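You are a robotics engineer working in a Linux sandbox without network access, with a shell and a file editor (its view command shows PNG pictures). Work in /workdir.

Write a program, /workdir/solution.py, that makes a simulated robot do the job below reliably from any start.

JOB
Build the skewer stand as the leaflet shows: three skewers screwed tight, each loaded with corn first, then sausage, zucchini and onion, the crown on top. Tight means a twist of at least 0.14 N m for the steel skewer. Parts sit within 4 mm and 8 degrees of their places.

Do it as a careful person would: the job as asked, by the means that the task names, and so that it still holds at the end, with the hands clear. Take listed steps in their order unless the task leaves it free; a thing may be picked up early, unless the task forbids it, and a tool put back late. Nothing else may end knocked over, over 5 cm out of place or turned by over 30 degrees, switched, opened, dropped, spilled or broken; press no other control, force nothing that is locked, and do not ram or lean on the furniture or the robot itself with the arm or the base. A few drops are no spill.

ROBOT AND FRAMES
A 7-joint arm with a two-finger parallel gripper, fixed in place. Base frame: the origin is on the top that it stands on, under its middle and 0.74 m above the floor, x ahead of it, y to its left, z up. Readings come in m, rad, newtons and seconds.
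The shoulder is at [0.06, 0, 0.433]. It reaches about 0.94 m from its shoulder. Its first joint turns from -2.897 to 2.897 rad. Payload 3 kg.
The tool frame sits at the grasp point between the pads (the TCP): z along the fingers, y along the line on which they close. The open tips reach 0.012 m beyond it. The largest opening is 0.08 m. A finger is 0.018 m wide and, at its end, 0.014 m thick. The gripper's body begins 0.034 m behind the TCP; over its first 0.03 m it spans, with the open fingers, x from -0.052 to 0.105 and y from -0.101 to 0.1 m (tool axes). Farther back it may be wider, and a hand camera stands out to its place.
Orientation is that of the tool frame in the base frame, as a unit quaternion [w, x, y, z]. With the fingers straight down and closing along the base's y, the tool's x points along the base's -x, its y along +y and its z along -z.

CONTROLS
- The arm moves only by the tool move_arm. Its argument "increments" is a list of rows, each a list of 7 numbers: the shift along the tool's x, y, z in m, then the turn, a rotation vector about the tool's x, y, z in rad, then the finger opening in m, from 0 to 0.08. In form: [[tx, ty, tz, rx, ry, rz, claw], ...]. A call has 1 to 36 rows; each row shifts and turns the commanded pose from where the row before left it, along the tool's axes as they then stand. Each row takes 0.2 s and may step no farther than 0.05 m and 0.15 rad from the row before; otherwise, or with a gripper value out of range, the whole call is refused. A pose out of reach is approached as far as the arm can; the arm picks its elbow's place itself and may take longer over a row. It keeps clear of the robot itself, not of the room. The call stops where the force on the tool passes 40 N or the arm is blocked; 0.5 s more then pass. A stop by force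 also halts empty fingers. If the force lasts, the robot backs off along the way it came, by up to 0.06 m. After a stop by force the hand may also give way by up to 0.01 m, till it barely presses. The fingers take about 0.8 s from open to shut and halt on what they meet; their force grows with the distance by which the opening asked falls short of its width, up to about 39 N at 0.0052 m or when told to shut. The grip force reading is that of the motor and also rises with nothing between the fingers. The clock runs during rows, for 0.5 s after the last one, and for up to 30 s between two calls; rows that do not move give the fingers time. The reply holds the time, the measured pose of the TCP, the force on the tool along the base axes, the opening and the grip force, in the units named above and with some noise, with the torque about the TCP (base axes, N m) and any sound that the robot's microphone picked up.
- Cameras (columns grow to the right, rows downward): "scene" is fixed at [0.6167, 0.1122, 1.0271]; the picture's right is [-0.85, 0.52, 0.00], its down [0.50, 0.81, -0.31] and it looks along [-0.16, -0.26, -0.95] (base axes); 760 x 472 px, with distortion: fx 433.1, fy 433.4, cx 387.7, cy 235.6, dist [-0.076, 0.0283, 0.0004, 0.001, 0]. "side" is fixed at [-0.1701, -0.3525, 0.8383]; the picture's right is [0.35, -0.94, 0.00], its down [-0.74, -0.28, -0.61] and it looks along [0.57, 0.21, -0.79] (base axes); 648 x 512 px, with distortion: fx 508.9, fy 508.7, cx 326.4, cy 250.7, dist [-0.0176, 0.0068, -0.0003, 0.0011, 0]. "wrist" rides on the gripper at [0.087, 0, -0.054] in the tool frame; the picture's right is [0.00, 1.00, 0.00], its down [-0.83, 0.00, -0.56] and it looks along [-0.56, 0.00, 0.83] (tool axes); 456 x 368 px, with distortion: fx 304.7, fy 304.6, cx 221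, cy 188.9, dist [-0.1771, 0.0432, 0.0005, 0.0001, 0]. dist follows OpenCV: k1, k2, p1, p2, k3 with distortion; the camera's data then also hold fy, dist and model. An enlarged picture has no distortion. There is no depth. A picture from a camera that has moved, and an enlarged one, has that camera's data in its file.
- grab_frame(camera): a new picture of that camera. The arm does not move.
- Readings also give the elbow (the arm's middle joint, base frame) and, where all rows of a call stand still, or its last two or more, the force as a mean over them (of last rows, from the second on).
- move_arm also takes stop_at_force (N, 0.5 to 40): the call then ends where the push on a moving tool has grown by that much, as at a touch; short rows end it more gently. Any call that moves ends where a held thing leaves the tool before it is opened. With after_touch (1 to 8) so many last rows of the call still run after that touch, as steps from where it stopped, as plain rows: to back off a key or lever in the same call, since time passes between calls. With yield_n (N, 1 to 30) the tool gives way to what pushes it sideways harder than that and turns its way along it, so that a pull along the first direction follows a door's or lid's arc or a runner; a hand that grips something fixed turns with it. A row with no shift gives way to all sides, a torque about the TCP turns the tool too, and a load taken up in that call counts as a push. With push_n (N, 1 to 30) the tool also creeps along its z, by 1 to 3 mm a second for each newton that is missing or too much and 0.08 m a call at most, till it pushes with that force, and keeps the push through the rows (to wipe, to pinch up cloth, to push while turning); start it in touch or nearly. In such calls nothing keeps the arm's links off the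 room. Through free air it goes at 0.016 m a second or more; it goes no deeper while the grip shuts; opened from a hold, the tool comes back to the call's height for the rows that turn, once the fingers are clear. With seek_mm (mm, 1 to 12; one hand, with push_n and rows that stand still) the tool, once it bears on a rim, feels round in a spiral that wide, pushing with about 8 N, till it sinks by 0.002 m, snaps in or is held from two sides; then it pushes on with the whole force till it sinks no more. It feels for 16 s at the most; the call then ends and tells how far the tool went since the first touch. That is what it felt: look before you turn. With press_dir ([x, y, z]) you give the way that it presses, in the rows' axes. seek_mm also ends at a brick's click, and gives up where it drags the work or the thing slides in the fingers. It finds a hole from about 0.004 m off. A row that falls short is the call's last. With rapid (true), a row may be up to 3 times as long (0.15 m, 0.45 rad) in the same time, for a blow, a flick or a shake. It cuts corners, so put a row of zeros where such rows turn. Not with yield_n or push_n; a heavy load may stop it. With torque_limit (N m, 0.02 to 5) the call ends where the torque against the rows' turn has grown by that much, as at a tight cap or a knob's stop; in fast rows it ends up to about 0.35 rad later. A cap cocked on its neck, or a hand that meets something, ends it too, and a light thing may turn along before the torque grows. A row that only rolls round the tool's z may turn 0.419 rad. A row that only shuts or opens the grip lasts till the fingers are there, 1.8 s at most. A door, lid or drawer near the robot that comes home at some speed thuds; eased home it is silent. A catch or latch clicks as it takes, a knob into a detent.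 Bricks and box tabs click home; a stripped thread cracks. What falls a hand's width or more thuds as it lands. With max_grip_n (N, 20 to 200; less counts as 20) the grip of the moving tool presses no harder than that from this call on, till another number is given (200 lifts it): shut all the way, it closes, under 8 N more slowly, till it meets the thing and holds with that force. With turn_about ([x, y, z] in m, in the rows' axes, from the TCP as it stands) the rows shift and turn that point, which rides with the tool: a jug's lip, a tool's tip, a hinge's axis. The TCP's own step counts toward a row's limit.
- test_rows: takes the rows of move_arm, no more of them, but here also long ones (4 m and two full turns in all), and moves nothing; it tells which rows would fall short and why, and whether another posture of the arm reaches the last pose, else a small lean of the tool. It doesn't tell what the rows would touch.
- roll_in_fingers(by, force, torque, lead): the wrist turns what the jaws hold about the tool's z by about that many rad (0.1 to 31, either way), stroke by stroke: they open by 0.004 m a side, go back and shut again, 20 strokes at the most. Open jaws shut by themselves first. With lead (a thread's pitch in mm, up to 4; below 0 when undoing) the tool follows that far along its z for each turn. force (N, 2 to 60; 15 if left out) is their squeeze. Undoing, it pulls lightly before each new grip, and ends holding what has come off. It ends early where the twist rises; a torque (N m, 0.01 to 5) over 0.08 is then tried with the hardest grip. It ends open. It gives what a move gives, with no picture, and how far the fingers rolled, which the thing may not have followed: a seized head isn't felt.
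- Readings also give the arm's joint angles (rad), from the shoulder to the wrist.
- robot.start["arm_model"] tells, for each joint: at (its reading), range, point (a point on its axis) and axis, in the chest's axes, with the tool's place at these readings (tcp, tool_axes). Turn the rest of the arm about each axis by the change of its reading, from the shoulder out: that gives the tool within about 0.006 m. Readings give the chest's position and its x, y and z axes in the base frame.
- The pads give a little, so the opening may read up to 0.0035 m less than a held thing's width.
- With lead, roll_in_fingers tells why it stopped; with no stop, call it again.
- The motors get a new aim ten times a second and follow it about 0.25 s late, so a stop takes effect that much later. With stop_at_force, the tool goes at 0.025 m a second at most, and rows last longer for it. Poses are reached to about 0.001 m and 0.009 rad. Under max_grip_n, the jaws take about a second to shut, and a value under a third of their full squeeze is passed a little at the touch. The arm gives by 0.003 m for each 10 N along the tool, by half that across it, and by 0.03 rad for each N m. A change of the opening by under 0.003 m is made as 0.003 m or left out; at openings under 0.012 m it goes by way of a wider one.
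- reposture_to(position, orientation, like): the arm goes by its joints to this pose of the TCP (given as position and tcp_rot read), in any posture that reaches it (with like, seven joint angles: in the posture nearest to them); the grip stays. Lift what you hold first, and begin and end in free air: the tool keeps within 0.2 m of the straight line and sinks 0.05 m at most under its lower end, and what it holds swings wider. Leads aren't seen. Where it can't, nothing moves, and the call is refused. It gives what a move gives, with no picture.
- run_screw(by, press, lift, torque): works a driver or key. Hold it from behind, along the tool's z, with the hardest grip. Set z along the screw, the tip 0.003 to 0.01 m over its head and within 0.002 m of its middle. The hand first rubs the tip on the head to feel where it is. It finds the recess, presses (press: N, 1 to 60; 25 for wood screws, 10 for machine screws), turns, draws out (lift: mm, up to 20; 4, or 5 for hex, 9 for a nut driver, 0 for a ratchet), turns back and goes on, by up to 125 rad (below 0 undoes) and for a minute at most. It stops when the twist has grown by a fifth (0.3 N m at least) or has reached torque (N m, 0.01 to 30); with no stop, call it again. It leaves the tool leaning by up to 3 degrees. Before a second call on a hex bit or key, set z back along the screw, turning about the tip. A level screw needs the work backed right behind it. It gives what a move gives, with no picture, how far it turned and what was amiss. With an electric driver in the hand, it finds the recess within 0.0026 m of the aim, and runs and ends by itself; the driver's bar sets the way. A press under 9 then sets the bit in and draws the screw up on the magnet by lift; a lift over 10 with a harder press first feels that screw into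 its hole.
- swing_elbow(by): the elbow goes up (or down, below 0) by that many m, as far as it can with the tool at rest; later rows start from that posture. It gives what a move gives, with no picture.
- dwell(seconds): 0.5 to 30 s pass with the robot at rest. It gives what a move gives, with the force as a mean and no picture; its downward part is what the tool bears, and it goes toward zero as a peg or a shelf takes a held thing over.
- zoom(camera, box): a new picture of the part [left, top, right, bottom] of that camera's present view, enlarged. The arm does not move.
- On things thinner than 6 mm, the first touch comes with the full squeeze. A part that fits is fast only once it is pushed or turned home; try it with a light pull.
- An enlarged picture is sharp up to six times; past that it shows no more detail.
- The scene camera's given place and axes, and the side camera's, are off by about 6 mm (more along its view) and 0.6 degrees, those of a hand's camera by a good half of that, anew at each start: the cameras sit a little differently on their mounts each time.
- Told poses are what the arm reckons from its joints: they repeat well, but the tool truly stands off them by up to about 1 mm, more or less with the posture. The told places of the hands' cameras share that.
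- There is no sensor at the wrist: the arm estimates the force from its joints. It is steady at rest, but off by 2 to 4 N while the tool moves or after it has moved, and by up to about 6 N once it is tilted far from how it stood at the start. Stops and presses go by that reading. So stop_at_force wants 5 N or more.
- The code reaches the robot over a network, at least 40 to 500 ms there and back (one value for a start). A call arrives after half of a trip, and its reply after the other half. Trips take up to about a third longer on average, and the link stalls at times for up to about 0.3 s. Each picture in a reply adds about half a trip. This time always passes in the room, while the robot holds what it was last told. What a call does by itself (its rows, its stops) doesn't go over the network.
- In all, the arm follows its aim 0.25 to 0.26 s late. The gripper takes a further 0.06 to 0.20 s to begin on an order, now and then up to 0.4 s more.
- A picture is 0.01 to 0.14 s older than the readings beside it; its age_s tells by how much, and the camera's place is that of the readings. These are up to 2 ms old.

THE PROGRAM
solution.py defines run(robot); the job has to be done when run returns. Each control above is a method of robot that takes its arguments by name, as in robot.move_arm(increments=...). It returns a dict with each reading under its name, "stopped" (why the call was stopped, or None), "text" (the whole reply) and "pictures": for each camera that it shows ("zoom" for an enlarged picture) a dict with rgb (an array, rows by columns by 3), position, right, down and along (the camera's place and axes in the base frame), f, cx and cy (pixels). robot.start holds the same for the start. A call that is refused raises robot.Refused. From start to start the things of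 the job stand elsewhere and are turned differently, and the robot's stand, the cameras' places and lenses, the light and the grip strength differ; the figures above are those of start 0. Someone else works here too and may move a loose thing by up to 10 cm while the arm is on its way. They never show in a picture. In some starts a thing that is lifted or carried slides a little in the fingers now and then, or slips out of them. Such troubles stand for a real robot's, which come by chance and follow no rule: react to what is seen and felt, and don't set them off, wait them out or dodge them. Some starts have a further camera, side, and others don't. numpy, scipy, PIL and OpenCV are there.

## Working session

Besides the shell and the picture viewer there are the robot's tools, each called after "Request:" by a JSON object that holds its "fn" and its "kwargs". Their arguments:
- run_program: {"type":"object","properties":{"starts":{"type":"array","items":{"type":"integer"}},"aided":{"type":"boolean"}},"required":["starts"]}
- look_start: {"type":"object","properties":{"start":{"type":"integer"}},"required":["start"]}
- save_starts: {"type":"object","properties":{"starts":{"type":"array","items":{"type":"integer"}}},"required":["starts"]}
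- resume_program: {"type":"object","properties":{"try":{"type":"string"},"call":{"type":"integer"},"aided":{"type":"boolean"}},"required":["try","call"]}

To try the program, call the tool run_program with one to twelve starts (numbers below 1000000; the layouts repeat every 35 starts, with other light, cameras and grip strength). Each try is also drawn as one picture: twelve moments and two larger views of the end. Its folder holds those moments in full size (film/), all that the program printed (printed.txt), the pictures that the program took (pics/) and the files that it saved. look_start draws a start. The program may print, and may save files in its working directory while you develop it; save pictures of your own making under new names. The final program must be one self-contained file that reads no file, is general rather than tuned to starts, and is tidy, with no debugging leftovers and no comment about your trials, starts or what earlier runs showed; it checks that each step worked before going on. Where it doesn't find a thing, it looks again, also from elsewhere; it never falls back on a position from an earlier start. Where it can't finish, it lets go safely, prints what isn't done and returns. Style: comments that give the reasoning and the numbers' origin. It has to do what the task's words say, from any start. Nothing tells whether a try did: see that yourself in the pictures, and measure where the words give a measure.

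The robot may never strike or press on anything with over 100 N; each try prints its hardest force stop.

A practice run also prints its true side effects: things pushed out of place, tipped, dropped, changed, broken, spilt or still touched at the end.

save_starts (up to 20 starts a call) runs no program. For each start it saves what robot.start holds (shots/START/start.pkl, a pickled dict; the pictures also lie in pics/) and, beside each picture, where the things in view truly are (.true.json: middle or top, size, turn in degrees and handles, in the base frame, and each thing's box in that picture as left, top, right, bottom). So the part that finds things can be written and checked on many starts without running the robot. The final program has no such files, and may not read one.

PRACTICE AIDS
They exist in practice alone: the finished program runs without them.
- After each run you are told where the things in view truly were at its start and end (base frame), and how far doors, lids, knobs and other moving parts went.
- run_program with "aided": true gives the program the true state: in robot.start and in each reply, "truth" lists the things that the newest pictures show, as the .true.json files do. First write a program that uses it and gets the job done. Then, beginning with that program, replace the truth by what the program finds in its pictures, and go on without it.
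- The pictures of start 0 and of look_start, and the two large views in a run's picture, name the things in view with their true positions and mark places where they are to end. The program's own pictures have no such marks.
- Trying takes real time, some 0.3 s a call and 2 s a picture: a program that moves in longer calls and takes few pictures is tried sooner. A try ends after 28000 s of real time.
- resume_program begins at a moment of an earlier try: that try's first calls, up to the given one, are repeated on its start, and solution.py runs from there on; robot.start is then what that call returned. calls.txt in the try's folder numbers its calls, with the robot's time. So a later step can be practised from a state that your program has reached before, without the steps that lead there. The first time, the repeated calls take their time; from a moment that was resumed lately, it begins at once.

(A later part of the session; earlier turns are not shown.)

```bash
cd /workdir; cat src/a_base.py src/b_sizes.py src/f_world.py src/f_xroom.py
```

```text
"""Build the skewer stand that the leaflet shows.

Three steel skewers are screwed onto the studs of a pan. Each then gets corn, sausage, zucchini and
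onion, and the crown goes over the three tips.

Only the hand camera is used. It surveys the table, is calibrated on the pan, and looks again just
before a part is taken, just before it is put on, and after. Every way of the hand is checked against a
model of the room and of all parts. A step that goes wrong raises a Setback: the hand gets clear, looks
for what has slipped or been moved, and the step begins anew.

Lengths are in m and angles in rad; a pose is a 4 x 4 matrix. Sizes and colours are measured in
calibrated pictures, unless a comment names the job or the robot's description as their origin.
"""
from collections import namedtuple
from contextlib import suppress
from copy import copy
from functools import cache, partial
from itertools import chain, combinations, permutations, product, repeat

import cv2
import numpy as np
from scipy.spatial import cKDTree
from scipy.spatial.transform import Rotation

# ------------------------------------------------------------------------------------------- geometry

UP = np.array([0.0, 0.0, 1.0])
TURN = 2 * np.pi


def pose(position=(0, 0, 0), turn=(0, 0, 0)):
    """A pose from a position and either a rotation vector or a matrix of axes."""
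    result = np.eye(4)
    result[:3, :3] = turn if np.ndim(turn) == 2 else Rotation.from_rotvec(turn).as_matrix()
    result[:3, 3] = position
    return result


def place(frame, points):
    return np.asarray(points) @ frame[:3, :3].T + frame[:3, 3]


def inverse(frame):
    return pose(-frame[:3, 3] @ frame[:3, :3], frame[:3, :3].T)


def shifted(frame, by):
    return pose(by) @ frame


def rotation_vector(frame):
    return Rotation.from_matrix(frame[:3, :3]).as_rotvec()


def tilt(frame):
    """The angle between a frame's z axis and the vertical."""
    return np.arccos(np.clip(frame[2, 2], -1, 1))


def unit(vectors):
    return vectors / (np.linalg.norm(vectors, axis=-1, keepdims=True) + 1e-12)


def dot(a, b):
    return (a * b).sum(-1, keepdims=True)


def heading(vector):
    return np.arctan2(vector[1], vector[0])


def level(angle):
    """The level unit vector with this heading."""
    return np.stack([np.cos(angle), np.sin(angle), np.zeros_like(angle)], -1)


def wrap(angle):
    return (angle + np.pi) % TURN - np.pi


def apart(a, b):
    """Distance on the table's plane."""
    return np.linalg.norm(np.asarray(a)[..., :2] - np.asarray(b)[..., :2], axis=-1)


def circle(radius, height, count=48, centre=(0, 0, 0)):
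    return radius * level(np.arange(count) * TURN / count) + height * UP + centre


def line(start, end, step):
    count = int(np.ceil(np.linalg.norm(np.subtract(end, start)) / step)) + 1
    return np.linspace(start, end, count)


def square(centre, half, cell, height):
    """Points of a level square, as rows by columns by 3."""
    steps = np.arange(-half, half + cell / 2, cell)
    x, y = np.meshgrid(steps + centre[0], steps + centre[1])
    return np.stack([x, y, np.full_like(x, height)], -1)


def ramp(value, low, high):
    """0 at low, 1 at high and straight between."""
    return np.clip((value - low) / (high - low), 0, 1)


# ----------------------------------------------------------------------------------- sizes and colours

# From the robot's description: the shoulder, and the hand camera's place and axis in the tool frame.
SHOULDER = np.array([0.06, 0.0, 0.433])
EYE, EYE_AXIS = (0.087, 0, -0.054), (-0.56, 0, 0.83)
FINGERS_DOWN = pose(turn=np.diag([-1.0, 1.0, -1.0]))
WIDE_OPEN = 0.08
PLATE = np.array([[-0.19, -0.13, 0.06], [0.157, 0.217, 0.102]])  # opposite corners of its foot plate

# Every part's own axes start at the middle of its underside, with z up.
PAN_RADIUS, PAN_HEIGHT = 0.0848, 0.0193
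HANDLE_END, HANDLE_SIDE = 0.1074, 0.022  # the pan's x points along its handle
HANDLE_UNDERSIDE, HANDLE_TOP = 0.015, 0.018
STUD_CIRCLE, STUD_TOP = 0.042, 0.025  # three studs; one is opposite the handle
FOOT_RADIUS, FOOT_HEIGHT = 0.0135, 0.018  # a skewer's threaded foot
ROD_RADIUS, SKEWER_LENGTH = 0.003, 0.156
HOLE_RADIUS = 0.004  # in the slices and in the crown's rings
RING_RADIUS, RING_HEIGHT = 0.0105, 0.004  # the crown's x points to one of its three rings
KNOB_RADIUS, KNOB_TOP = 0.011, 0.034

Colour = namedtuple("Colour", "warm pink")  # ranges of View.tones, from light to shade
Food = namedtuple("Food", "radius height face cut skin")  # face is the radius of the cut face
FOODS = {  # in the order that the job asks for
    "corn": Food(0.023, 0.028, 0.0212,
                 cut=Colour((0.45, 1.5), (-1.5, -0.55)), skin=Colour((0.5, 1.3), (-1.2, -0.55))),
    "sausage": Food(0.016, 0.026, 0.016,
                    cut=Colour((-0.1, 0.1), (0.3, 0.4)), skin=Colour((0.3, 1.2), (0.2, 0.45))),
    "zucchini": Food(0.0215, 0.022, 0.0211,
                     cut=Colour((-0.38, -0.25), (-0.19, -0.11)), skin=Colour((-0.4, 0.3), (-1.5, -0.6))),
    "onion": Food(0.023, 0.024, 0.0217,
                  cut=Colour((-0.6, -0.45), (0.22, 0.3)), skin=Colour((-0.5, 0.05), (0.7, 1.9))),
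}

# The table stands in a corner. Its own axes start there: x along the side wall, y along the back
# wall. The leaflet, an A3 card, leans towards the back wall on a narrower prop.
TABLE_DEPTH = 0.795
WORK_WIDTH = 0.92  # beyond it stand the jars and the leaflet of another job
LEAFLET_FROM, LEAFLET_TO, LEAFLET_FOOT = 0.238, 0.661, 0.19
LEAFLET_LEAN, LEAFLET_TOP, OVERHANG = np.radians(30), 0.264, 0.06
BOARD_HEIGHT = 0.009
BOARD = np.array([[0.207, 0.112, -0.01], [0.498, 0.33, BOARD_HEIGHT]])  # the cutting board


def top_of(kind):
    """Height of the face by which a part is known."""
    return FOODS[kind].height if kind in FOODS else {"skewer": FOOT_HEIGHT, "crown": KNOB_TOP}[kind]


# ------------------------------------------------------------------------------------------ clearance

# Twist is the hand's heading less that of the arm; at 0 the camera is on the robot's side. The arm's
# model allows -119 to 209 degrees, of which 14 at each end are kept in reserve.
TWIST_MIDDLE, TWIST_PLAY = np.radians(45), np.radians(150)
AMPLE = 0.03  # any wider gap is as good as this one


class Box:
    """A block in some frame's axes, with its edges rounded by a radius."""

    def __init__(self, low, high, frame=pose(), rounding=0.0):
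        self.pose, self.rounding = frame @ pose(np.add(low, high) / 2), rounding
        self.half = (np.subtract(high, low) / 2 - rounding).clip(0)
        self.corners = place(self.pose, np.unique(self.half * list(product((-1, 1), repeat=3)), axis=0))

    def distance_within(self, points):
        """Distance of points given in the block's own axes; below 0 inside."""
        beyond = abs(points) - self.half
        return np.linalg.norm(beyond.clip(0), axis=-1) + beyond.max(-1).clip(max=0) - self.rounding

    def distance(self, points):
        return self.distance_within(place(inverse(self.pose), points))

    def rim(self, step):
        """Points round the edge of the top."""
        corners = self.corners[[1, 5, 7, 3, 1]]
        return np.vstack([line(start, end, step) for start, end in zip(corners, corners[1:])])


def hand_boxes(opening):
    """The hand and wrist in tool axes; fingers and body as in the robot's description."""
    boxes = [
        Box((-0.022, -0.102, -0.10), (0.022, 0.102, -0.034), rounding=0.008),  # body
        Box((-0.053, -0.015, -0.083), (-0.02, 0.015, -0.045), rounding=0.003),  # cable socket
        Box((0.02, -0.005, -0.098), (0.085, 0.005, -0.071)),  # camera stalk
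        Box((-0.013,) * 3, (0.013,) * 3, pose((0.094, 0, -0.068), (0, -0.597, 0))),  # camera
        Box((-0.044, -0.044, -0.156), (0.044, 0.044, -0.104), rounding=0.026),  # last link
        Box((-0.03, -0.094, -0.145), (0.03, 0, -0.10), rounding=0.02),  # its grip
        Box((-0.007, 0.03, -0.128), (0.007, 0.098, -0.09), rounding=0.007),  # the cable
        Box((-0.046, -0.046, -0.30), (0.046, 0.046, -0.11), rounding=0.046),  # its motor
    ]
    for side in (pose(), pose(turn=np.pi * UP)):
        boxes.append(Box((-0.009, opening / 2, -0.012), (0.009, opening / 2 + 0.014, 0.012), side))
        boxes.append(Box((-0.011, opening / 2, -0.037), (0.011, opening / 2 + 0.027, -0.012), side))
    return boxes


def drums(kind):
    """A part as upright cylinders: the middle of each one's underside, its radius and its height."""
    middle = np.zeros(3)
    if kind in FOODS:
        return [(middle, FOODS[kind].radius, FOODS[kind].height)]
    if kind == "skewer":
        return [(middle, FOOT_RADIUS, FOOT_HEIGHT), (middle, ROD_RADIUS, SKEWER_LENGTH)]
    if kind == "pan":
        corners = [(HANDLE_END - 0.01, side * (HANDLE_SIDE - 0.01), 0) for side in (-1, 1)]
        return [(middle, PAN_RADIUS, PAN_HEIGHT),
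                *((corner, 0.011, PAN_HEIGHT) for corner in corners),
                *((stud, ROD_RADIUS, STUD_TOP) for stud in -circle(STUD_CIRCLE, 0, 3))]
    return [(middle, KNOB_RADIUS, KNOB_TOP),
            *((ring, RING_RADIUS, RING_HEIGHT) for ring in circle(STUD_CIRCLE, 0, 3)),
            *((arm, 0.007, 2 * RING_HEIGHT) for arm in circle(STUD_CIRCLE / 2, 0, 3))]


def part_boxes(kind, frame):
    return [Box((-radius, -radius, 0), (radius, radius, height), frame @ pose(middle),
                rounding=min(radius, height) / 2.5) for middle, radius, height in drums(kind)]


@cache
def part_points(kind):
    """Points on a part's surface, 0.012 apart at most, so that no finger fits between."""
    return np.vstack([circle(radius, z, 3 + int(radius / 0.002), middle)
                      for middle, radius, height in drums(kind) for z in line([0], [height], 0.012)[:, 0]])


def hide_part(view, kind, frame):
    """Leave a part out of a view, with 0.002 to spare for the error of its pose."""
    for middle, radius, height in drums(kind):
        rims = [circle(radius + 0.002, z, 12, middle) for z in (-0.001, height + 0.002)]
        view.hide(place(frame, np.vstack(rims)))


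class Posture:
    """The arm's posture for each of some tool poses, with the elbow up or swung to the left.

    The lengths are those of the arm's model. The forearm's own axis runs steeper than the line from
    elbow to wrist, by CRANK; the last joint lies OFFSET beside the wrist and HAND behind the TCP.
    """
    UPPER, FORE, CRANK, OFFSET, HAND = 0.3266, 0.3928, 0.212, 0.088, 0.207
    STRETCHED = UPPER + FORE

    def __init__(self, tools, swing=0.0):
        axis = tools[:, :3, 2]
        behind = tools[:, :3, 3] - self.HAND * axis
        hinge = unit(np.cross(UP, behind - SHOULDER))
        for _ in range(4):  # the wrist's place and its hinge depend on each other
            aside = unit(np.cross(hinge, axis))
            wrist = behind + self.OFFSET * aside
            span = np.linalg.norm(wrist - SHOULDER, axis=1, keepdims=True)
            out, left = (wrist - SHOULDER) / span, unit(np.cross(UP, wrist - SHOULDER))
            above = np.cos(swing) * np.cross(out, left) + np.sin(swing) * left
            left = np.cross(above, out)
            cosine = (span ** 2 + self.FORE ** 2 - self.UPPER ** 2) / (2 * span * self.FORE)
            bend = np.arccos(cosine.clip(-1, 1))
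            forearm = np.cos(bend + self.CRANK) * out - np.sin(bend + self.CRANK) * above
            # Where forearm and tool are nearly in line, the elbow gives way instead of the hinge.
            across = np.cross(forearm, axis)
            hinge = unit(across * np.sign(dot(across, left)) + 0.25 * left)
        self.wrist, self.span = wrist, span[:, 0]
        self.wrist_bend = np.arctan2(dot(across, hinge), dot(forearm, axis))[:, 0]
        self.twist = np.arctan2(-dot(tools[:, :3, 0], hinge), dot(tools[:, :3, 0], aside))[:, 0]

        # The links as balls. The forearm bulges to the left; rather than bend the wrist backward,
        # the arm may roll that bulge round the tool's axis.
        elbow = wrist - self.FORE * (np.cos(bend) * out - np.sin(bend) * above)
        balls = [(wrist - back * forearm + side * hinge, 0.05)
                 for back, side in product((0, 0.08, 0.16), (0, 0.04, 0.08))]
        for roll in np.outer((-1.9, -1.3, -0.65, 0.65, 1.3, 1.9), ramp(self.wrist_bend, 0.15, -0.2)):
            bulge = Rotation.from_rotvec(roll[:, None] * axis).apply(wrist + 0.08 * hinge - behind)
            balls.append((behind + bulge, 0.05))
        balls += [(wrist - back * forearm, 0.065) for back in (0.24, 0.32)]
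        balls += [(elbow + side * left, 0.07) for side in (-0.05, 0.05)]
        self.balls = np.stack([centre for centre, _ in balls], 1)
        self.radii = np.array([radius for _, radius in balls])

    def possible(self):
        """Whether the joints allow each pose: their ranges in the model, less a margin."""
        return ((self.span > 0.222) & (self.span < self.STRETCHED - 0.003) & (self.wrist_bend > -0.45)
                & (abs(wrap(self.twist - TWIST_MIDDLE)) < TWIST_PLAY))


def corner_gaps(distance, tools, boxes):
    """For each tool pose, the least of a distance over the rounded corners of these boxes."""
    corners = np.vstack([box.corners for box in boxes])
    rounding = np.concatenate([np.full(len(box.corners), box.rounding) for box in boxes])
    placed = corners @ tools[:, :3, :3].transpose(0, 2, 1) + tools[:, None, :3, 3]
    return (distance(placed) - rounding).min(1)


def narrowed(gaps, points, tools, boxes):
    """Each tool pose's gap, or the distance from its boxes to these points if that is less."""
    gaps, tree = gaps.copy(), cKDTree(points)
    for box in boxes:
        # Only points that could narrow the gap count, and none where the hand is deep in something.
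        frames = tools @ box.pose
        reach = (np.linalg.norm(box.half) + box.rounding + gaps.clip(0)) * (gaps > -0.01)
        near = tree.query_ball_point(frames[:, :3, 3], reach, return_sorted=False)
        owner = np.repeat(np.arange(len(tools)), [len(some) for some in near])
        offset = points[np.fromiter(chain(*near), int)] - frames[owner, :3, 3]
        local = np.einsum("ni,nij->nj", offset, frames[owner, :3, :3])
        np.minimum.at(gaps, owner, box.distance_within(local))
    return gaps


class Room:
    """What stands fast: blocks, and points on the thin things that could poke the hand's flat sides.

    Each of the three poses gives the table's axes as they fit the walls, the leaflet or the board.
    """

    def __init__(self, corner, leaflet, board):
        slope = pose((LEAFLET_FOOT, 0, 0), (0, -LEAFLET_LEAN, 0))
        length = LEAFLET_TOP / np.cos(LEAFLET_LEAN)
        self.corner, self.board, plate = corner, Box(*BOARD, board), Box(*PLATE)
        card = Box((-0.006, LEAFLET_FROM, 0), (0, LEAFLET_TO, length), leaflet @ slope)
        prop = Box((-0.13, LEAFLET_FROM + OVERHANG, 0), (0, LEAFLET_TO - OVERHANG, length), leaflet @ slope)
        self.screens = [card, prop, plate]
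        self.fixtures = [
            card, prop,
            Box((-1, -1, -1), (2, 0, 2), corner),  # side wall
            Box((-1, -1, -1), (-0.005, 2, 2), corner),  # back wall
            Box((-1, 0.3, 0.23), (0.03, 2, 2), corner),  # its window frame
            Box((-0.13, WORK_WIDTH, 0), (0, 2, length), corner @ slope),  # the other leaflet
            Box((0, WORK_WIDTH, 0), (0.52, 2, 0.13), corner),  # the jars
        ]
        self.stand = [plate, Box((-0.085, -0.085, -0.43), (0.085, 0.085, 0.1), pose(SHOULDER), 0.085)]
        inward, upward = (line([0], [end], 0.01)[:, 0] for end in (OVERHANG, length))
        card_ends = product([-0.002], [*LEAFLET_FROM + inward, *LEAFLET_TO - inward], upward)
        self.points = np.vstack([place(leaflet @ slope, list(card_ends)),
                                 *(plate.rim(0.012) - drop * UP for drop in (0, 0.04))])

    def distance(self, points, blocks=None):
        return np.min([block.distance(points) for block in blocks or self.fixtures + self.stand], 0)

    def headroom(self, points):
        """How far points are above the table or the cutting board."""
        return np.minimum(points[..., 2], self.board.distance(points))

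    def past_board(self, points):
        """How far points lie beyond the board's edge, seen from above; below 0 on the board."""
        return (abs(place(inverse(self.board.pose), points)) - self.board.half)[..., :2].max(-1)

    def flat(self, frame):
        """A part's pose, laid flat on the board or, at least half a foot's radius from it, on the table."""
        height = BOARD_HEIGHT * (self.past_board(frame[:3, 3]) < FOOT_RADIUS / 2)
        return pose((*frame[:2, 3], height), heading(frame[:3, 0]) * UP)

    def rests(self, kind, frame):
        """How a part seen about here may lie, the likeliest first: flat, or propped on the board's edge."""
        below = frame[:3, 3] * [1, 1, 0]
        flat, beyond = self.flat(frame), self.past_board(below)
        if kind not in FOODS or not FOOT_RADIUS / 2 < beyond < FOODS[kind].radius + 0.015:
            return [flat]
        radius, height = FOODS[kind].radius, FOODS[kind].height
        local, inner = place(inverse(self.board.pose), below), self.board.half - 0.01  # its corners are round
        outward = self.board.pose[:3, :3] @ unit((local - local.clip(-inner, inner)) * [1, 1, 0])
        # Propped up, its top face lies about 0.007 farther out than its underside.
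        lean = np.arctan(BOARD_HEIGHT / (radius + np.clip(beyond - 0.007, 0, radius)))
        propped = pose(below + np.sin(lean) * (radius * UP - height * outward), lean * np.cross(UP, outward))
        return [propped, flat] if beyond < radius + 0.003 else [flat, propped]

    def in_line(self, eye, point):
        """Whether neither the leaflet nor the plate lies between an eye and a point."""
        return self.distance(line(eye, point, 0.005), self.screens).min() > 0

    def on_table(self, point, margin):
        x, y, _ = place(inverse(self.corner), point)
        return margin < x < TABLE_DEPTH - margin and margin < y < WORK_WIDTH - margin

    def shows(self, eye, point, margin=0.01):
        """Whether something that an eye seems to see at a point can be a thing on the table."""
        return self.on_table(point, margin) and self.in_line(eye, point)

    def shows_steel(self, points):
        """Steel does not stand out against the cutting board, whose corners look like it."""
        return self.past_board(points) > 0.005

    def above_table(self, tools, boxes):
        """For each tool pose, whether the boxes clear table and board by more than the arm's error."""
        gaps = corner_gaps(self.headroom, tools, boxes).clip(max=0.002)
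        return narrowed(gaps, self.board.rim(0.004), tools, boxes) > 0.0015

    def clearance(self, tools, boxes, points):
        """For each tool pose, the least gap from arm and boxes to the room or these points."""
        gaps = corner_gaps(self.distance, tools, boxes).clip(max=AMPLE)
        points = np.vstack([points, self.points])
        tall = cKDTree(points[points[:, 2] > PLATE[1, 2] + 0.001])  # the arm itself never gets lower
        for swing in (-0.15, 0.3):  # on the way down the elbow drifts, mostly to the left
            arm = Posture(tools, swing)
            to_balls = np.minimum(self.distance(arm.balls, self.fixtures), tall.query(arm.balls)[0])
            gaps = np.minimum(gaps, (to_balls - arm.radii).min(1))
        return narrowed(gaps, points, tools, boxes)


# ----------------------------------------------------------------------------------- finding the room

BOARD_RIM = np.array(list(product(*BOARD.T[:2], [BOARD_HEIGHT])))[[0, 1, 3, 2, 0]]
BOARD_SIDES = list(zip(BOARD_RIM, BOARD_RIM[1:]))
# Where the table's wood ends at something pale, each with the wood on its left.
SIDE_WALL = (0.05, 0, 0), (TABLE_DEPTH - 0.02, 0, 0)
LEAFLET_BASE = (LEAFLET_FOOT, LEAFLET_TO, 0), (LEAFLET_FOOT, LEAFLET_FROM, 0)
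BACK_WALL = (-0.005, 0.95, 0), (-0.005, 0.02, 0)


def mosaic(views, cell):
    """The table's plane within the arm's reach: each cell has the tones of the view most nearly above."""
    points = square((0.3, 0.0), 0.95, cell, 0.0)
    nearest = np.full(points.shape[:2], np.inf)
    layers = np.zeros((3, *nearest.shape), np.float32)
    for view in views:
        tones = view.tones(points)
        distance = np.where(tones.seen, apart(points, view.eye), np.inf)
        layers = np.where(distance < nearest, tones[:3], layers)
        nearest = np.minimum(nearest, distance)
    return points, Tones(*layers, np.isfinite(nearest))


def wood_colour(views):
    """Warmth and pinkness of the table: the median of the bright, warm colours near the robot."""
    points, tones = mosaic(views, 0.01)
    near = tones.seen & (apart(points, (0, 0)) < 0.6)
    near &= tones.bright > np.percentile(tones.bright[near], 80) - 0.7
    near &= tones.warm > np.percentile(tones.warm[near], 35)
    return views[0].camera.wood + [np.median(tones.warm[near]), np.median(tones.pink[near])]


def find_corner(views):
    """The rough pose of the table's corner, from a search of all places and headings."""
    cell, half = 0.01, 100
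    points, tones = mosaic(views, cell)
    wood = np.where(tones.seen, ramp(tones.warm, -0.3, 0.05) - 0.5, 0).astype(np.float32)
    wood[tones.warm > 0.55] = 0  # floor and cupboards are browner still and tell nothing
    best_score, best = -np.inf, None
    for angle in np.radians(np.arange(0, 360, 2)):
        pattern = np.zeros((2 * half + 1,) * 2, np.float32)
        for start, end in (SIDE_WALL, LEAFLET_BASE, BACK_WALL, *BOARD_SIDES):
            left = level(heading(np.subtract(end, start)) + TURN / 4)
            for step in (-4, -3, -2, -1, 1, 2, 3, 4):
                strip = place(pose(turn=angle * UP), line(start, end, cell) + step * cell * left)
                column, row, _ = np.round(strip / cell).astype(int).T + half
                pattern[row, column] = np.sign(step)
        score = cv2.filter2D(wood, -1, pattern, borderType=cv2.BORDER_CONSTANT)
        if score.max() > best_score:
            best_score, best = score.max(), pose(points.reshape(-1, 3)[score.argmax()], angle * UP)
    return best


def corner_shape(_eye):
    """The foot of the side wall and of the leaflet: the two that the hand comes close to."""
    return np.vstack([straight_edge(start, end, COOLER, 0.006) for start, end in (SIDE_WALL, LEAFLET_BASE)])


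def leaflet_shape(_eye):
    rise = LEAFLET_TOP * np.array([-np.tan(LEAFLET_LEAN), 0, 1])
    far, near = np.array(LEAFLET_BASE)
    return np.vstack([straight_edge(near, far, WARMER, 0.008),
                      straight_edge(far, far + rise, DARKER, 0.004),
                      straight_edge(far + rise, near + rise, ANY, 0.008),
                      straight_edge(near + rise, near, DARKER, 0.004)])


def board_shape(_eye):
    return np.vstack([straight_edge(end, start, WARMER, 0.006) for start, end in BOARD_SIDES])


def find_room(views):
    """Leaflet and board stand square to the walls, but each is measured for itself."""
    rough = partial(fit, views=views, slack=0.002)  # they are seen from 0.5 or more
    corner = rough(corner_shape, find_corner(views), doubt=(0.01, 0.01, 0, 0, 0, 0.025), reach=0.03).pose
    leaflet = rough(leaflet_shape, corner, doubt=(0.005, 0.025, 0, 0, 0, 0.005), reach=0.06).pose
    board = rough(board_shape, corner, doubt=(0.012, 0.012, 0, 0, 0, 0.005), reach=0.03).pose
    return Room(corner, leaflet, board)
```

```bash
cd /workdir; cat src/h_plan.py
```

```text
# ------------------------------------------------------------------------------------------- planning

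NEEDED = {"skewer": 3, **{kind: 3 for kind in FOODS}, "crown": 1}
SEATED, THREAD_START = 0.014, 0.017  # underside of a skewer that is screwed home, or only set on
TIPS = SEATED + SKEWER_LENGTH
LEVELS = dict(zip(NEEDED, np.cumsum([SEATED, FOOT_HEIGHT, *(food.height for food in FOODS.values())])))
HOVER = 0.21  # with the TCP this high, the fingers pass 0.028 over the tips
NEAR = 0.045  # the last look is taken this far before a grip, with the part just clear of the fingers
ABOVE = 0.008  # a held part is lined up this far over what it goes on
RELEASE = 0.012  # the fingers open this much wider than a part to let it go
ENOUGH, LEAST = 0.012, 0.002  # a gap that covers all errors of a plan, and the least that is tried
ROOMY = 0.025  # the gap to keep in travelling, where the arm cuts corners
REGRIP = 0.008  # what it costs, weighed as lost gap, to set a part down and take it anew
SURE = 0.6  # belief in a part: one close look at a real one gives about this, a false one far less

# Height of the TCP over a part's underside, and the width held there. Round a slice the fingertips
# stay 0.004 over the table; a skewer's tip stays 0.014 short of the hand's body.
Grip = namedtuple("Grip", "height width")
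GRIPS = {"skewer": Grip(0.136, 2 * ROD_RADIUS), "crown": Grip(0.025, 2 * KNOB_RADIUS),
         **{kind: Grip(0.016, 2 * food.radius) for kind, food in FOODS.items()}}

# A plan's path runs from its goal back up. Its work is the turn, pull or pose that goes with it.
Plan = namedtuple("Plan", "merit gap path opening work", defaults=[None])
Route = namedtuple("Route", "gap path")


def headings(count):
    """So many even turns about the vertical."""
    return np.array([pose(turn=k * TURN / count * UP) for k in range(count)])


YAWS, THIRDS = headings(48), headings(3)


class Part:
    """A part and its pose: in the base frame, or in tool axes while it is held."""

    def __init__(self, kind, frame, belief=1.0):
        self.kind, self.pose, self.belief = kind, frame, belief
        self.seen_from = np.inf  # the distance of the look that gave the pose
        self.misses = 0  # how often the hand has come for it in vain

    @property
    def spot(self):
        return self.pose[:3, 3]


def grip_at(height, pitch):
    """The hand on a part's axis, in that part's axes; with a pitch above 0 it leans away from its camera."""
    return pose(height * UP) @ FINGERS_DOWN @ pose(turn=(0, pitch, 0))


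def backed(tools, directions, distance):
    result = np.array(tools)
    result[..., :3, 3] += directions * distance
    return result


def ways_out(tools, aside=None):
    """Paths from these poses up to HOVER: along the fingers, straight up, outward, or aside.

    The third pose of each path is NEAR from the first.
    """
    along, up = -tools[:, :3, 2], np.broadcast_to(UP, (len(tools), 3))
    outward = unit(UP + unit((tools[:, :3, 3] - SHOULDER) * [1, 1, 0]))
    ways = [(along, along), (along, up), (up, up), (along, outward)]
    if aside is not None:
        ways.append((unit(aside + 0.5 * up), unit(aside + 3 * up)))
    paths = []
    for first, then in ways:
        near = backed(tools, first, NEAR)
        top = backed(near, then, (HOVER - near[:, 2, 3:]).clip(0) / then[:, 2:])
        stops = [tools + (near - tools) * share for share in (0, 0.5, 1)]
        paths.append(np.stack(stops + [near + (top - near) * share for share in (0.25, 0.5, 0.75, 1)], 1))
    return np.concatenate(paths)


def descents(tools, drop):
    """Upright paths of this length, from these poses up."""
    return np.stack([backed(tools, UP, rise) for rise in np.linspace(0, drop, 2 + int(drop / 0.03))], 1)


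def turn_between(tools, other):
    return Rotation.from_matrix(tools[:, :3, :3] @ other[:3, :3].T).magnitude()


def best_first(plans):
    return sorted((plan for plan in plans if plan.gap > LEAST), key=lambda plan: -plan.merit)


def best_merit(plans):
    return max((plan.merit for plan in plans), default=-1)


class Layout:
    """What is known to be where, and how much room that leaves the arm."""

    def __init__(self, room, pan=None, loose=()):
        self.room, self.pan, self.loose = room, pan, list(loose)
        self.order = (0, 1, 2)  # the studs in the order of work, in thirds of a turn from the far one
        self.stacks = [[], [], []]  # the kinds on each stud, bottom first; the crown counts to the last
        self.bumps = []  # tool poses at which the arm met something that no plan foresaw

    def stud(self, index, height=0.0):
        return self.pan @ pose(STUD_CIRCLE * level(np.pi + self.order[index] * TURN / 3) + height * UP)

    def home(self, kind, index):
        """Where a part belongs on the stand."""
        if kind == "crown":
            return self.pan @ pose(LEVELS[kind] * UP, np.pi * UP)
        return self.stud(index, LEVELS[kind])

    def built(self, without=None):
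        """The parts on the stand, but for those on the stud of that number."""
        return [Part(kind, self.home(kind, index))
                for index, stack in enumerate(self.stacks) if index != without for kind in stack]

    def missing(self, kind):
        return NEEDED[kind] - sum(stack.count(kind) for stack in self.stacks)

    def likely(self):
        """The loose parts that are sure, and as many doubtful ones as are still missing."""
        parts = []
        for kind in filter(self.missing, NEEDED):
            known = sorted((part for part in self.loose if part.kind == kind), key=lambda part: -part.belief)
            parts += [part for rank, part in enumerate(known)
                      if rank < self.missing(kind) or part.belief >= SURE]
        return parts

    def points(self, without=None):
        """Points on everything but one loose part, or but what is on the stud of that number."""
        parts = self.likely()
        if isinstance(without, Part):  # whatever else is thought to be in its very place is a mistake
            parts = [part for part in parts if apart(part.spot, without.spot) > 0.02]
        if self.pan is not None:
            parts += [Part("pan", self.pan), *self.built(without)]
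        return np.vstack([np.zeros((0, 3)), *(place(part.pose, part_points(part.kind)) for part in parts)])

    def gaps(self, paths, opening, held=None, without=None, joints=True):
        """The least gap along each path; -1 where the table or, if asked, the joints forbid it."""
        hand = hand_boxes(opening)
        free = self.room.above_table(paths[:, 0], hand)
        if joints:
            free &= Posture(paths.reshape(-1, 4, 4)).possible().reshape(paths.shape[:2]).all(1)
        gaps, points = np.where(free, AMPLE, -1.0), self.points(without)
        boxes = hand + (part_boxes(held.kind, held.pose) if held else [])
        for tools in (paths[:, :1], paths[:, 1:]):  # most paths fail at their goal already
            live = gaps > 0
            if tools[live].size:
                least = self.room.clearance(tools[live].reshape(-1, 4, 4), boxes, points)
                gaps[live] = np.minimum(gaps[live], least.reshape(live.sum(), -1).min(1))
        return gaps

    def merits(self, paths, gaps):
        """How good paths are. A gap counts in full up to ENOUGH; all else is weighed as lost gap."""
        goals, arm = paths[:, 0], Posture(paths[:, 0])
        merit = np.minimum(gaps, ENOUGH) + 0.1 * gaps
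        # Near the ends of the joints' ranges, a small correction may be out of reach.
        merit -= 0.003 * ramp(abs(wrap(arm.twist - TWIST_MIDDLE)), TWIST_PLAY - 0.5, TWIST_PLAY)
        merit -= 0.006 * (ramp(arm.span, 0.69, arm.STRETCHED) + ramp(arm.span, 0.26, 0.22))
        # A folded arm, or a wrist that is nearly straight, makes the elbow swing far aside.
        merit -= 0.003 * ramp(arm.span, 0.34, 0.22) + 0.003 * ramp(arm.wrist_bend, 0.6, 0.0)
        for bump in self.bumps:
            near = ramp(apart(goals[:, :3, 3], bump[:3, 3]), 0.1, 0.05)
            merit -= 0.01 * near * ramp(turn_between(goals, bump), 0.8, 0)
        return merit

    def ranked(self, paths, opening, cost, like, without=None):
        """The best plans for these paths. Between equals, little turning from the pose like wins."""
        gaps = self.gaps(paths, opening, without=without)
        merit = self.merits(paths, gaps) - cost - 0.0003 * turn_between(paths[:, 0], like)
        return [Plan(merit[k], gaps[k], paths[k], opening) for k in np.argsort(-merit)[:6]]

    def route(self, start, goal, opening, held=None):
        """Poses from one place over the table to another: the lowest arc with room to spare.

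        Where need be, the hand goes by way of radii at which the arm is neither folded nor stretched,
        or upright and well within the last joint's range.
        """
        def gaps(poses, joints):
            return self.gaps(np.array(poses)[:, None], opening, held, joints=joints)

        hang = GRIPS[held.kind].height if held else 0.012
        ends, best = gaps([start, goal], joints=False), Route(-np.inf, None)
        for height, (inner, outer), (twist, lean) in product(
                (TIPS + hang + 0.025, 0.29, 0.35, 0.43), ((0, 1), (0.36, 0.6), (0.38, 0.42)),
                ((np.pi, np.pi), (TWIST_PLAY - 0.2, 0))):
            low = Polar(-np.pi, inner, height, TWIST_MIDDLE - twist, -lean, -lean)
            high = Polar(np.pi, outer, 1, TWIST_MIDDLE + twist, lean, lean)
            first, second = (from_polar(*np.clip(polar(end), low, high)) for end in (start, goal))
            away, onward = arc(start, first), arc(first, second) + arc(second, goal)
            # Wherever the hand is, it must get away: at first it need only get no nearer to anything.
            gap = min(gaps(away, joints=False).min() + max(0, 2 * LEAST - ends[0]),
                      gaps(onward, joints=True).min())
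            if gap > best.gap + 0.001:
                best = Route(gap, away + onward)
            if gap >= max(min(ROOMY, *(ends - 0.001)), 2 * LEAST):
                break
        return best

    def vantage(self, point, used):
        """A pose from which the camera sees a place: near, squarely, steeply, and away from the eyes used."""
        tools = np.array([
            from_polar(bearing(point) + aside, radius, height, twist, lean_y=lean)
            for aside, radius, height, twist, lean in product(
                (-0.3, 0, 0.3), (0.33, 0.42, 0.51, 0.6, 0.68), (0.24, 0.31), TURN / 4 * np.arange(-1, 3),
                (0, 0.3, 0.55))])
        tools = tools[Posture(tools).wrist_bend > 0.3]  # through a straight wrist the forearm may roll over
        eyes, axes = tools[:, :3] @ (*EYE, 1), tools[:, :3, :3] @ EYE_AXIS
        sight = unit(point - eyes)
        cost = np.linalg.norm(point - eyes, axis=1)
        cost += 0.8 * (1 - dot(sight, axes)[:, 0]) + 0.6 * (1 + sight[:, 2])
        cost += sum(0.2 * ramp(np.linalg.norm(eyes - eye, axis=1), 0.15, 0.0) for eye in used)
        gaps = self.gaps(tools[:, None], WIDE_OPEN)
        good = (k for k in np.argsort(cost) if gaps[k] > ROOMY and self.room.in_line(eyes[k], point))
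        return next((tools[k] for k in good), None)

    def free_places(self, kind, near):
        """Level places in easy reach, the roomiest and nearest first. Steel shows only on wood."""
        places = np.array([one for one in square(SHOULDER, 0.6, 0.03, 0.0).reshape(-1, 3)
                           if 0.36 < apart(one, SHOULDER) < 0.56 and self.room.on_table(one, 0.1)])
        beyond = self.room.past_board(places)
        places[beyond < 0, 2] = BOARD_HEIGHT
        space = np.min([cKDTree(self.points()[:, :2]).query(places[:, :2])[0],
                        self.room.distance(places) - 0.06,
                        (abs(beyond) if kind in FOODS else beyond) + 0.01,
                        apart(places, self.pan[:3, 3]) - 2 * PAN_RADIUS], 0)  # the hand's room for the feet
        return places[np.argsort(0.05 * apart(places, near) - np.minimum(space, 0.08))]


class Planner(Layout):
    """The ways to do each piece of work in a layout. Lists of plans come best first."""

    def plan_take(self, part, like, puts=None):
        """Ways to grip a part; puts gives the ways to put on a part that is held so.

        The hand leans only as far as it must: for reach, or to clear a wall or the robot. A slice at
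        the very end of the reach is taken a little high and short of its middle.
        """
        height, width = GRIPS[part.kind]
        opening, found = min(width + 0.018, WIDE_OPEN), []
        # On the skewers the fingers must stand between the crown's arms: the camera over one, or opposite.
        turns, yaws = (headings(6)[:2], THIRDS) if part.kind == "crown" else ([pose()], YAWS)
        offsets = [(0, 0), (0, 0.004), (0.004, 0.004)] if part.kind in FOODS else [(0, 0)]
        for lean in (0, 0.15, 0.3, 0.45, 0.6, 0.75):
            if best_merit(found) > ENOUGH + 0.001 - 0.008 * lean:
                break
            for turn, pitch, (short, high) in product(turns, {lean, -min(lean, 0.45)}, offsets):
                rise = 0 if part.kind == "skewer" else max(high, 0.006 * np.sin(lean))
                grip = turn @ pose((short, 0, 0)) @ grip_at(height + rise, pitch)
                cost = 0.008 * lean + 0.5 * (short + high)
                if puts:
                    cost += np.clip(ENOUGH - best_merit(puts(Part(part.kind, inverse(grip)))), 0, REGRIP)
                found += self.ranked(ways_out(part.pose @ yaws @ grip), opening, cost, like, part)
        return best_first(found)

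    def adapted(self, plan, planned, part):
        """A plan to take a part, moved to the part's newest pose; None if it is no longer good there."""
        middle = GRIPS[part.kind].height * UP
        if part.kind == "crown":
            turn = rotation_vector(part.pose @ inverse(planned))
        else:  # it is round, so only its axis counts
            turn = np.cross(planned[:3, 2], part.pose[:3, 2])
        if np.linalg.norm(turn) > 0.1 or apart(part.spot, planned[:3, 3]) > 0.02:
            return None
        path = pose(place(part.pose, middle), turn) @ pose(-place(planned, middle)) @ plan.path
        gap = self.gaps(path[None], plan.opening, without=part)[0]
        return plan._replace(gap=gap, path=path) if gap > max(LEAST, min(plan.gap, ENOUGH) - 0.004) else None

    def plan_pick_up(self, part, like):
        """Ways to grip a fallen part; their work is its pose in the hand for setting it down.

        Low over the table the hand can lean by 0.45 towards its camera and by 0.7 away. What is left
        of a slice's tilt then, up to 0.75, is less than the 0.88 at which it would fall back on its
        rim. A skewer is held higher up, where the hand can lean all the way, yet as near to its heavy
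        foot as may be. Where no such grip has room, any other will do to lay it down in the open first.
        """
        opening, found = GRIPS[part.kind].width + 2 * RELEASE, []
        hand, rod = hand_boxes(opening), line((0, 0, 0), SKEWER_LENGTH * UP, 0.004)
        heights = [top_of(part.kind) / 2] if part.kind in FOODS else (0.05, 0.075, 0.1, 0.13)
        for height, pitch in product(heights, np.linspace(-2.4, 2.4, 33)):
            grip = grip_at(height, pitch)
            grips = part.pose @ YAWS @ grip
            grips = grips[grips[:, 2, 2] < -0.7]  # the fingers within 45 degrees of straight down
            pokes = part.kind == "skewer" and narrowed(np.ones(1), rod, grip[None], hand) < 0.006
            if pokes or not len(grips):
                continue
            later = grip_at(0.02, np.clip(pitch, -0.45, 0.7)) if part.kind in FOODS else grip
            stands = abs(pitch) < 1.85 and self.room.above_table(later[None], hand)[0]
            cost = 0.008 * tilt(inverse(later) @ grip) + 0.002 * abs(pitch) + REGRIP * (not stands)
            cost += 0.05 * height * np.sin(tilt(part.pose))  # the lever of its weight
            for rise in (0.002, 0.005, 0.008, 0.011, 0.014):
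                paths = ways_out(backed(grips, UP, rise))
                # A rod lies so low that both fingertips must get down to the table, so level jaws win.
                rolled = (abs(paths[:, 0, 2, 1]) - 0.1).clip(0) * (part.kind == "skewer")
                for plan in self.ranked(paths, opening, cost + 0.2 * rise + 0.1 * rolled, like, part):
                    as_it_lies = inverse(plan.path[0]) @ pose(plan.path[0, :3, 3] * [1, 1, 0])
                    found.append(plan._replace(work=inverse(later) if stands else as_it_lies))
        return best_first(found)

    def best_pull(self, part, like):
        """Of the shifts along the table that a slice can be given, the one that makes it easiest to grip."""
        others = cKDTree(self.points(part))

        def way_is_free(pull):
            rims = np.vstack([circle(FOODS[part.kind].radius, 0.005, 16, part.spot + share * pull)
                              for share in (0.4, 0.7, 1)])
            gap = min(others.query(rims)[0].min(), self.room.distance(rims).min())
            return np.ptp(self.room.headroom(rims)) < 0.001 and gap > 0.008

        def ease(pull):
            moved, after = Part(part.kind, shifted(part.pose, pull)), copy(self)
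            after.loose = [moved if other is part else other for other in self.loose]
            return best_merit(after.plan_take(moved, like)) - 0.03 * np.linalg.norm(pull)

        inward = level(bearing(part.spot) + np.radians(np.arange(90, 271, 22.5)))
        pulls = list(filter(way_is_free, (length * way for length in (0.03, 0.06, 0.09) for way in inward)))
        gains = np.array([ease(pull) for pull in pulls]) - ease(np.zeros(3))
        worthwhile = (pulls[k] for k in np.argsort(-gains) if gains[k] > 0.003)
        return next((pull for pull in worthwhile if self.plan_drag(part, pull, like)), None)

    def plan_drag(self, part, pull, like):
        """Ways to pull a slice out of a nook with the corner of one fingertip in its hole.

        The other finger leads, so the hand's wide body stays 0.04 farther out than for a grip. Rolled
        by 0.1 the corner dips by over 0.001, and the leading finger clears the board. A plan's work is
        the stroke, in the axes of the tool at its start.
        """
        found, yaws, hole = [], headings(144), (top_of(part.kind) - 0.001) * UP
        for side, roll, pitch in product((-1, 1), (0.1, 0.2), (-0.3, -0.2, -0.14, 0.14, 0.2, 0.3)):
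            to_tcp = pose((-np.copysign(0.009, pitch), side * WIDE_OPEN / 2, 0.012))
            hand = pose(turn=(0, pitch, 0)) @ to_tcp @ FINGERS_DOWN
            shares = np.linspace(0, 1, 7)
            rolls = -side * np.interp(shares, (0, 1 / 3), (roll, 0.1))
            strokes = np.stack([shifted(part.pose, share * pull) @ yaws @ pose(hole, (rolled, 0, 0)) @ hand
                                for share, rolled in zip(shares, rolls)], 1)
            strokes = strokes[side * strokes[:, -1, :3, 1] @ unit(pull) > 0.5]
            whole = np.concatenate([strokes, descents(strokes[:, -1], 0.1)], 1)
            gaps = self.gaps(whole.reshape(-1, 1, 4, 4), WIDE_OPEN, without=part)
            gaps = gaps.reshape(len(whole), -1).min(1)
            for k in (k for k in np.argsort(-gaps)[:12] if gaps[k] > LEAST):
                cost = 0.008 * (roll + abs(abs(pitch) - 0.2)) + max(ENOUGH - gaps[k], 0)
                plans = self.ranked(ways_out(strokes[k, :1], unit(pull)), WIDE_OPEN, cost, like, part)
                found += [plan._replace(work=inverse(strokes[k, 0]) @ strokes[k]) for plan in plans]
        return best_first(found)

    def plan_put(self, held, goal, entry, like, without=None):
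        """Ways to lower a held part straight down to a goal, from just over the height entry."""
        tools = goal @ (THIRDS if held.kind == "crown" else YAWS) @ inverse(held.pose)
        paths = descents(tools, entry + ABOVE - goal[2, 3])
        # With the camera over the stand, the stacks would hide the pan's outline.
        inward = unit((self.pan - goal)[:3, 3] * [1, 1, 0]) * (held.kind != "crown")
        cost = 0.002 * (tools[:, :3, 0] @ inward).clip(0)
        return best_first(self.ranked(paths, GRIPS[held.kind].width + RELEASE, cost, like, without))

    def plan_load(self, held, index, like):
        """Ways to thread a slice on a skewer, till the tip is 0.01 short of the hand's body.

        The crown is brought right down, unless the hand has to lean too far for that.
        """
        if held.kind == "crown":
            home = self.home("crown", index)
            return (self.plan_put(held, home, TIPS, like)
                    or self.plan_put(held, shifted(home, 0.015 * UP), TIPS, like))
        depth = 0.024 + inverse(held.pose)[2, 3]
        return self.plan_put(held, self.stud(index, TIPS - depth), TIPS, like, index)

    def plan_turn(self, index, grip, drop, opening, sweeps):
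        """Ways to come down by drop to a grip (in a stud's axes) and turn clockwise about the stud.

        There is one for each of the sweeps (in steps of YAWS); a longer one wins if it has room.
        """
        paths = descents(self.stud(index) @ YAWS[::-1] @ grip, drop)
        gaps = self.gaps(paths, opening, without=index)
        merits, found = self.merits(paths, gaps), []
        for sweep in sweeps:
            gap, merit = (np.min([np.roll(values, -k) for k in range(sweep + 1)], 0)
                          for values in (gaps, merits))
            first, angle = merit.argmax(), sweep * TURN / len(YAWS)
            found.append(Plan(merit[first] + 0.003 * np.log(angle), gap[first], paths[first], opening, angle))
        return found

    def plan_strokes(self, index, held=None):
        """Ways to spin a skewer down by its rod, 60 to 270 degrees a stroke: one that is held, or set on."""
        if not held:
            height = GRIPS["skewer"].height
            grips = [grip_at(height, pitch) for pitch in (0, 0.3, 0.45, 0.6)]
            drop = HOVER - height - THREAD_START
        elif tilt(held.pose) > np.pi - 0.65:
            grips, drop = [inverse(held.pose)], STUD_TOP + ABOVE - THREAD_START
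        else:
            return []  # the fingers would hide its foot from the camera
        return best_first(plan for grip in grips for plan in self.plan_turn(
            index, pose(THREAD_START * UP) @ grip, drop, 0.02, range(8, 37, 4)))

    def plan_tighten(self, index):
        """Ways to grip a skewer's foot with the fingertips and turn it by 45 degrees.

        The hand leans by 37 degrees, so that the rod passes 0.007 in front of its body, and rolls by
        7 degrees, so that it passes 0.003 beside the camera's stalk. The deeper the pads reach down
        the foot, the better they hold; the tips stay 0.004 over the pan's floor. Rolled to the first
        side they hold a little better, and half the sweep is a last resort.
        """
        found = []
        for (side, side_cost), (sweep, sweep_cost) in product(((1, 0), (-1, 0.003)), ((6, 0), (3, ENOUGH))):
            rod = unit(np.array([0.75, 0.15 * side, -1]))  # in tool axes
            turn, _ = Rotation.align_vectors([UP, (1, 0, 0)], [rod, (1, 0, 0)], weights=[np.inf, 1])
            grip = pose((-0.004, 0, 0.031), turn.as_matrix())
            plan, = self.plan_turn(index, grip, HOVER - STUD_TOP, 0.04, [sweep])
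            found.append(plan._replace(merit=plan.merit - side_cost - sweep_cost))
        return best_first(found)

    def best_order(self, pan):
        """The merit of the hardest foot to tighten, and the order of the bare studs that makes it best.

        The skewers before stand in the way, and so may the loose ones; those nearest go on first.
        """
        done, parts = NEEDED["skewer"] - self.missing("skewer"), self.likely()
        skewers = sorted((part for part in parts if part.kind == "skewer"),
                         key=lambda part: apart(part.spot, pan[:3, 3]))

        def merit(order, index):
            then = Planner(self.room, pan, [part for part in parts if part not in skewers[:index + 1 - done]])
            then.order, then.stacks = order, [["skewer"]] * index
            return best_merit(then.plan_tighten(index))

        merits = {order: min(merit(order, index) for index in range(done, 3))
                  for order in permutations(range(3)) if order[:done] == self.order[:done]}
        best = max(merits, key=merits.get)
        return merits[best], best

    def plan_draw(self, like):
        """Ways to draw the pan 0.03 away from the leaflet by a bare stud, if that helps with the feet."""
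        now, _ = self.best_order(self.pan)
        if now > ENOUGH - 0.004:
            return []
        others = Layout(self.room, None, self.loose)
        grips = np.concatenate([self.stud(index, STUD_TOP) @ YAWS @ FINGERS_DOWN for index in range(3)])
        paths = descents(grips, HOVER - STUD_TOP)
        for pull in 0.03 * level(heading(self.room.corner[:3, 0]) + np.radians([0, 45, -45])):
            pan = shifted(self.pan, pull)
            body = place(pan, part_points("pan"))
            gap = min(cKDTree(others.points()).query(body)[0].min(), self.room.past_board(body).min())
            if gap > 0.005 and self.best_order(pan)[0] > now + 0.003:
                free = others.gaps(backed(paths, pull, 1), 0.02) > ENOUGH
                plans = others.ranked(paths[free], 0.02, 0, like) if free.any() else []
                return best_first(plan._replace(work=pull) for plan in plans)
        return []
```

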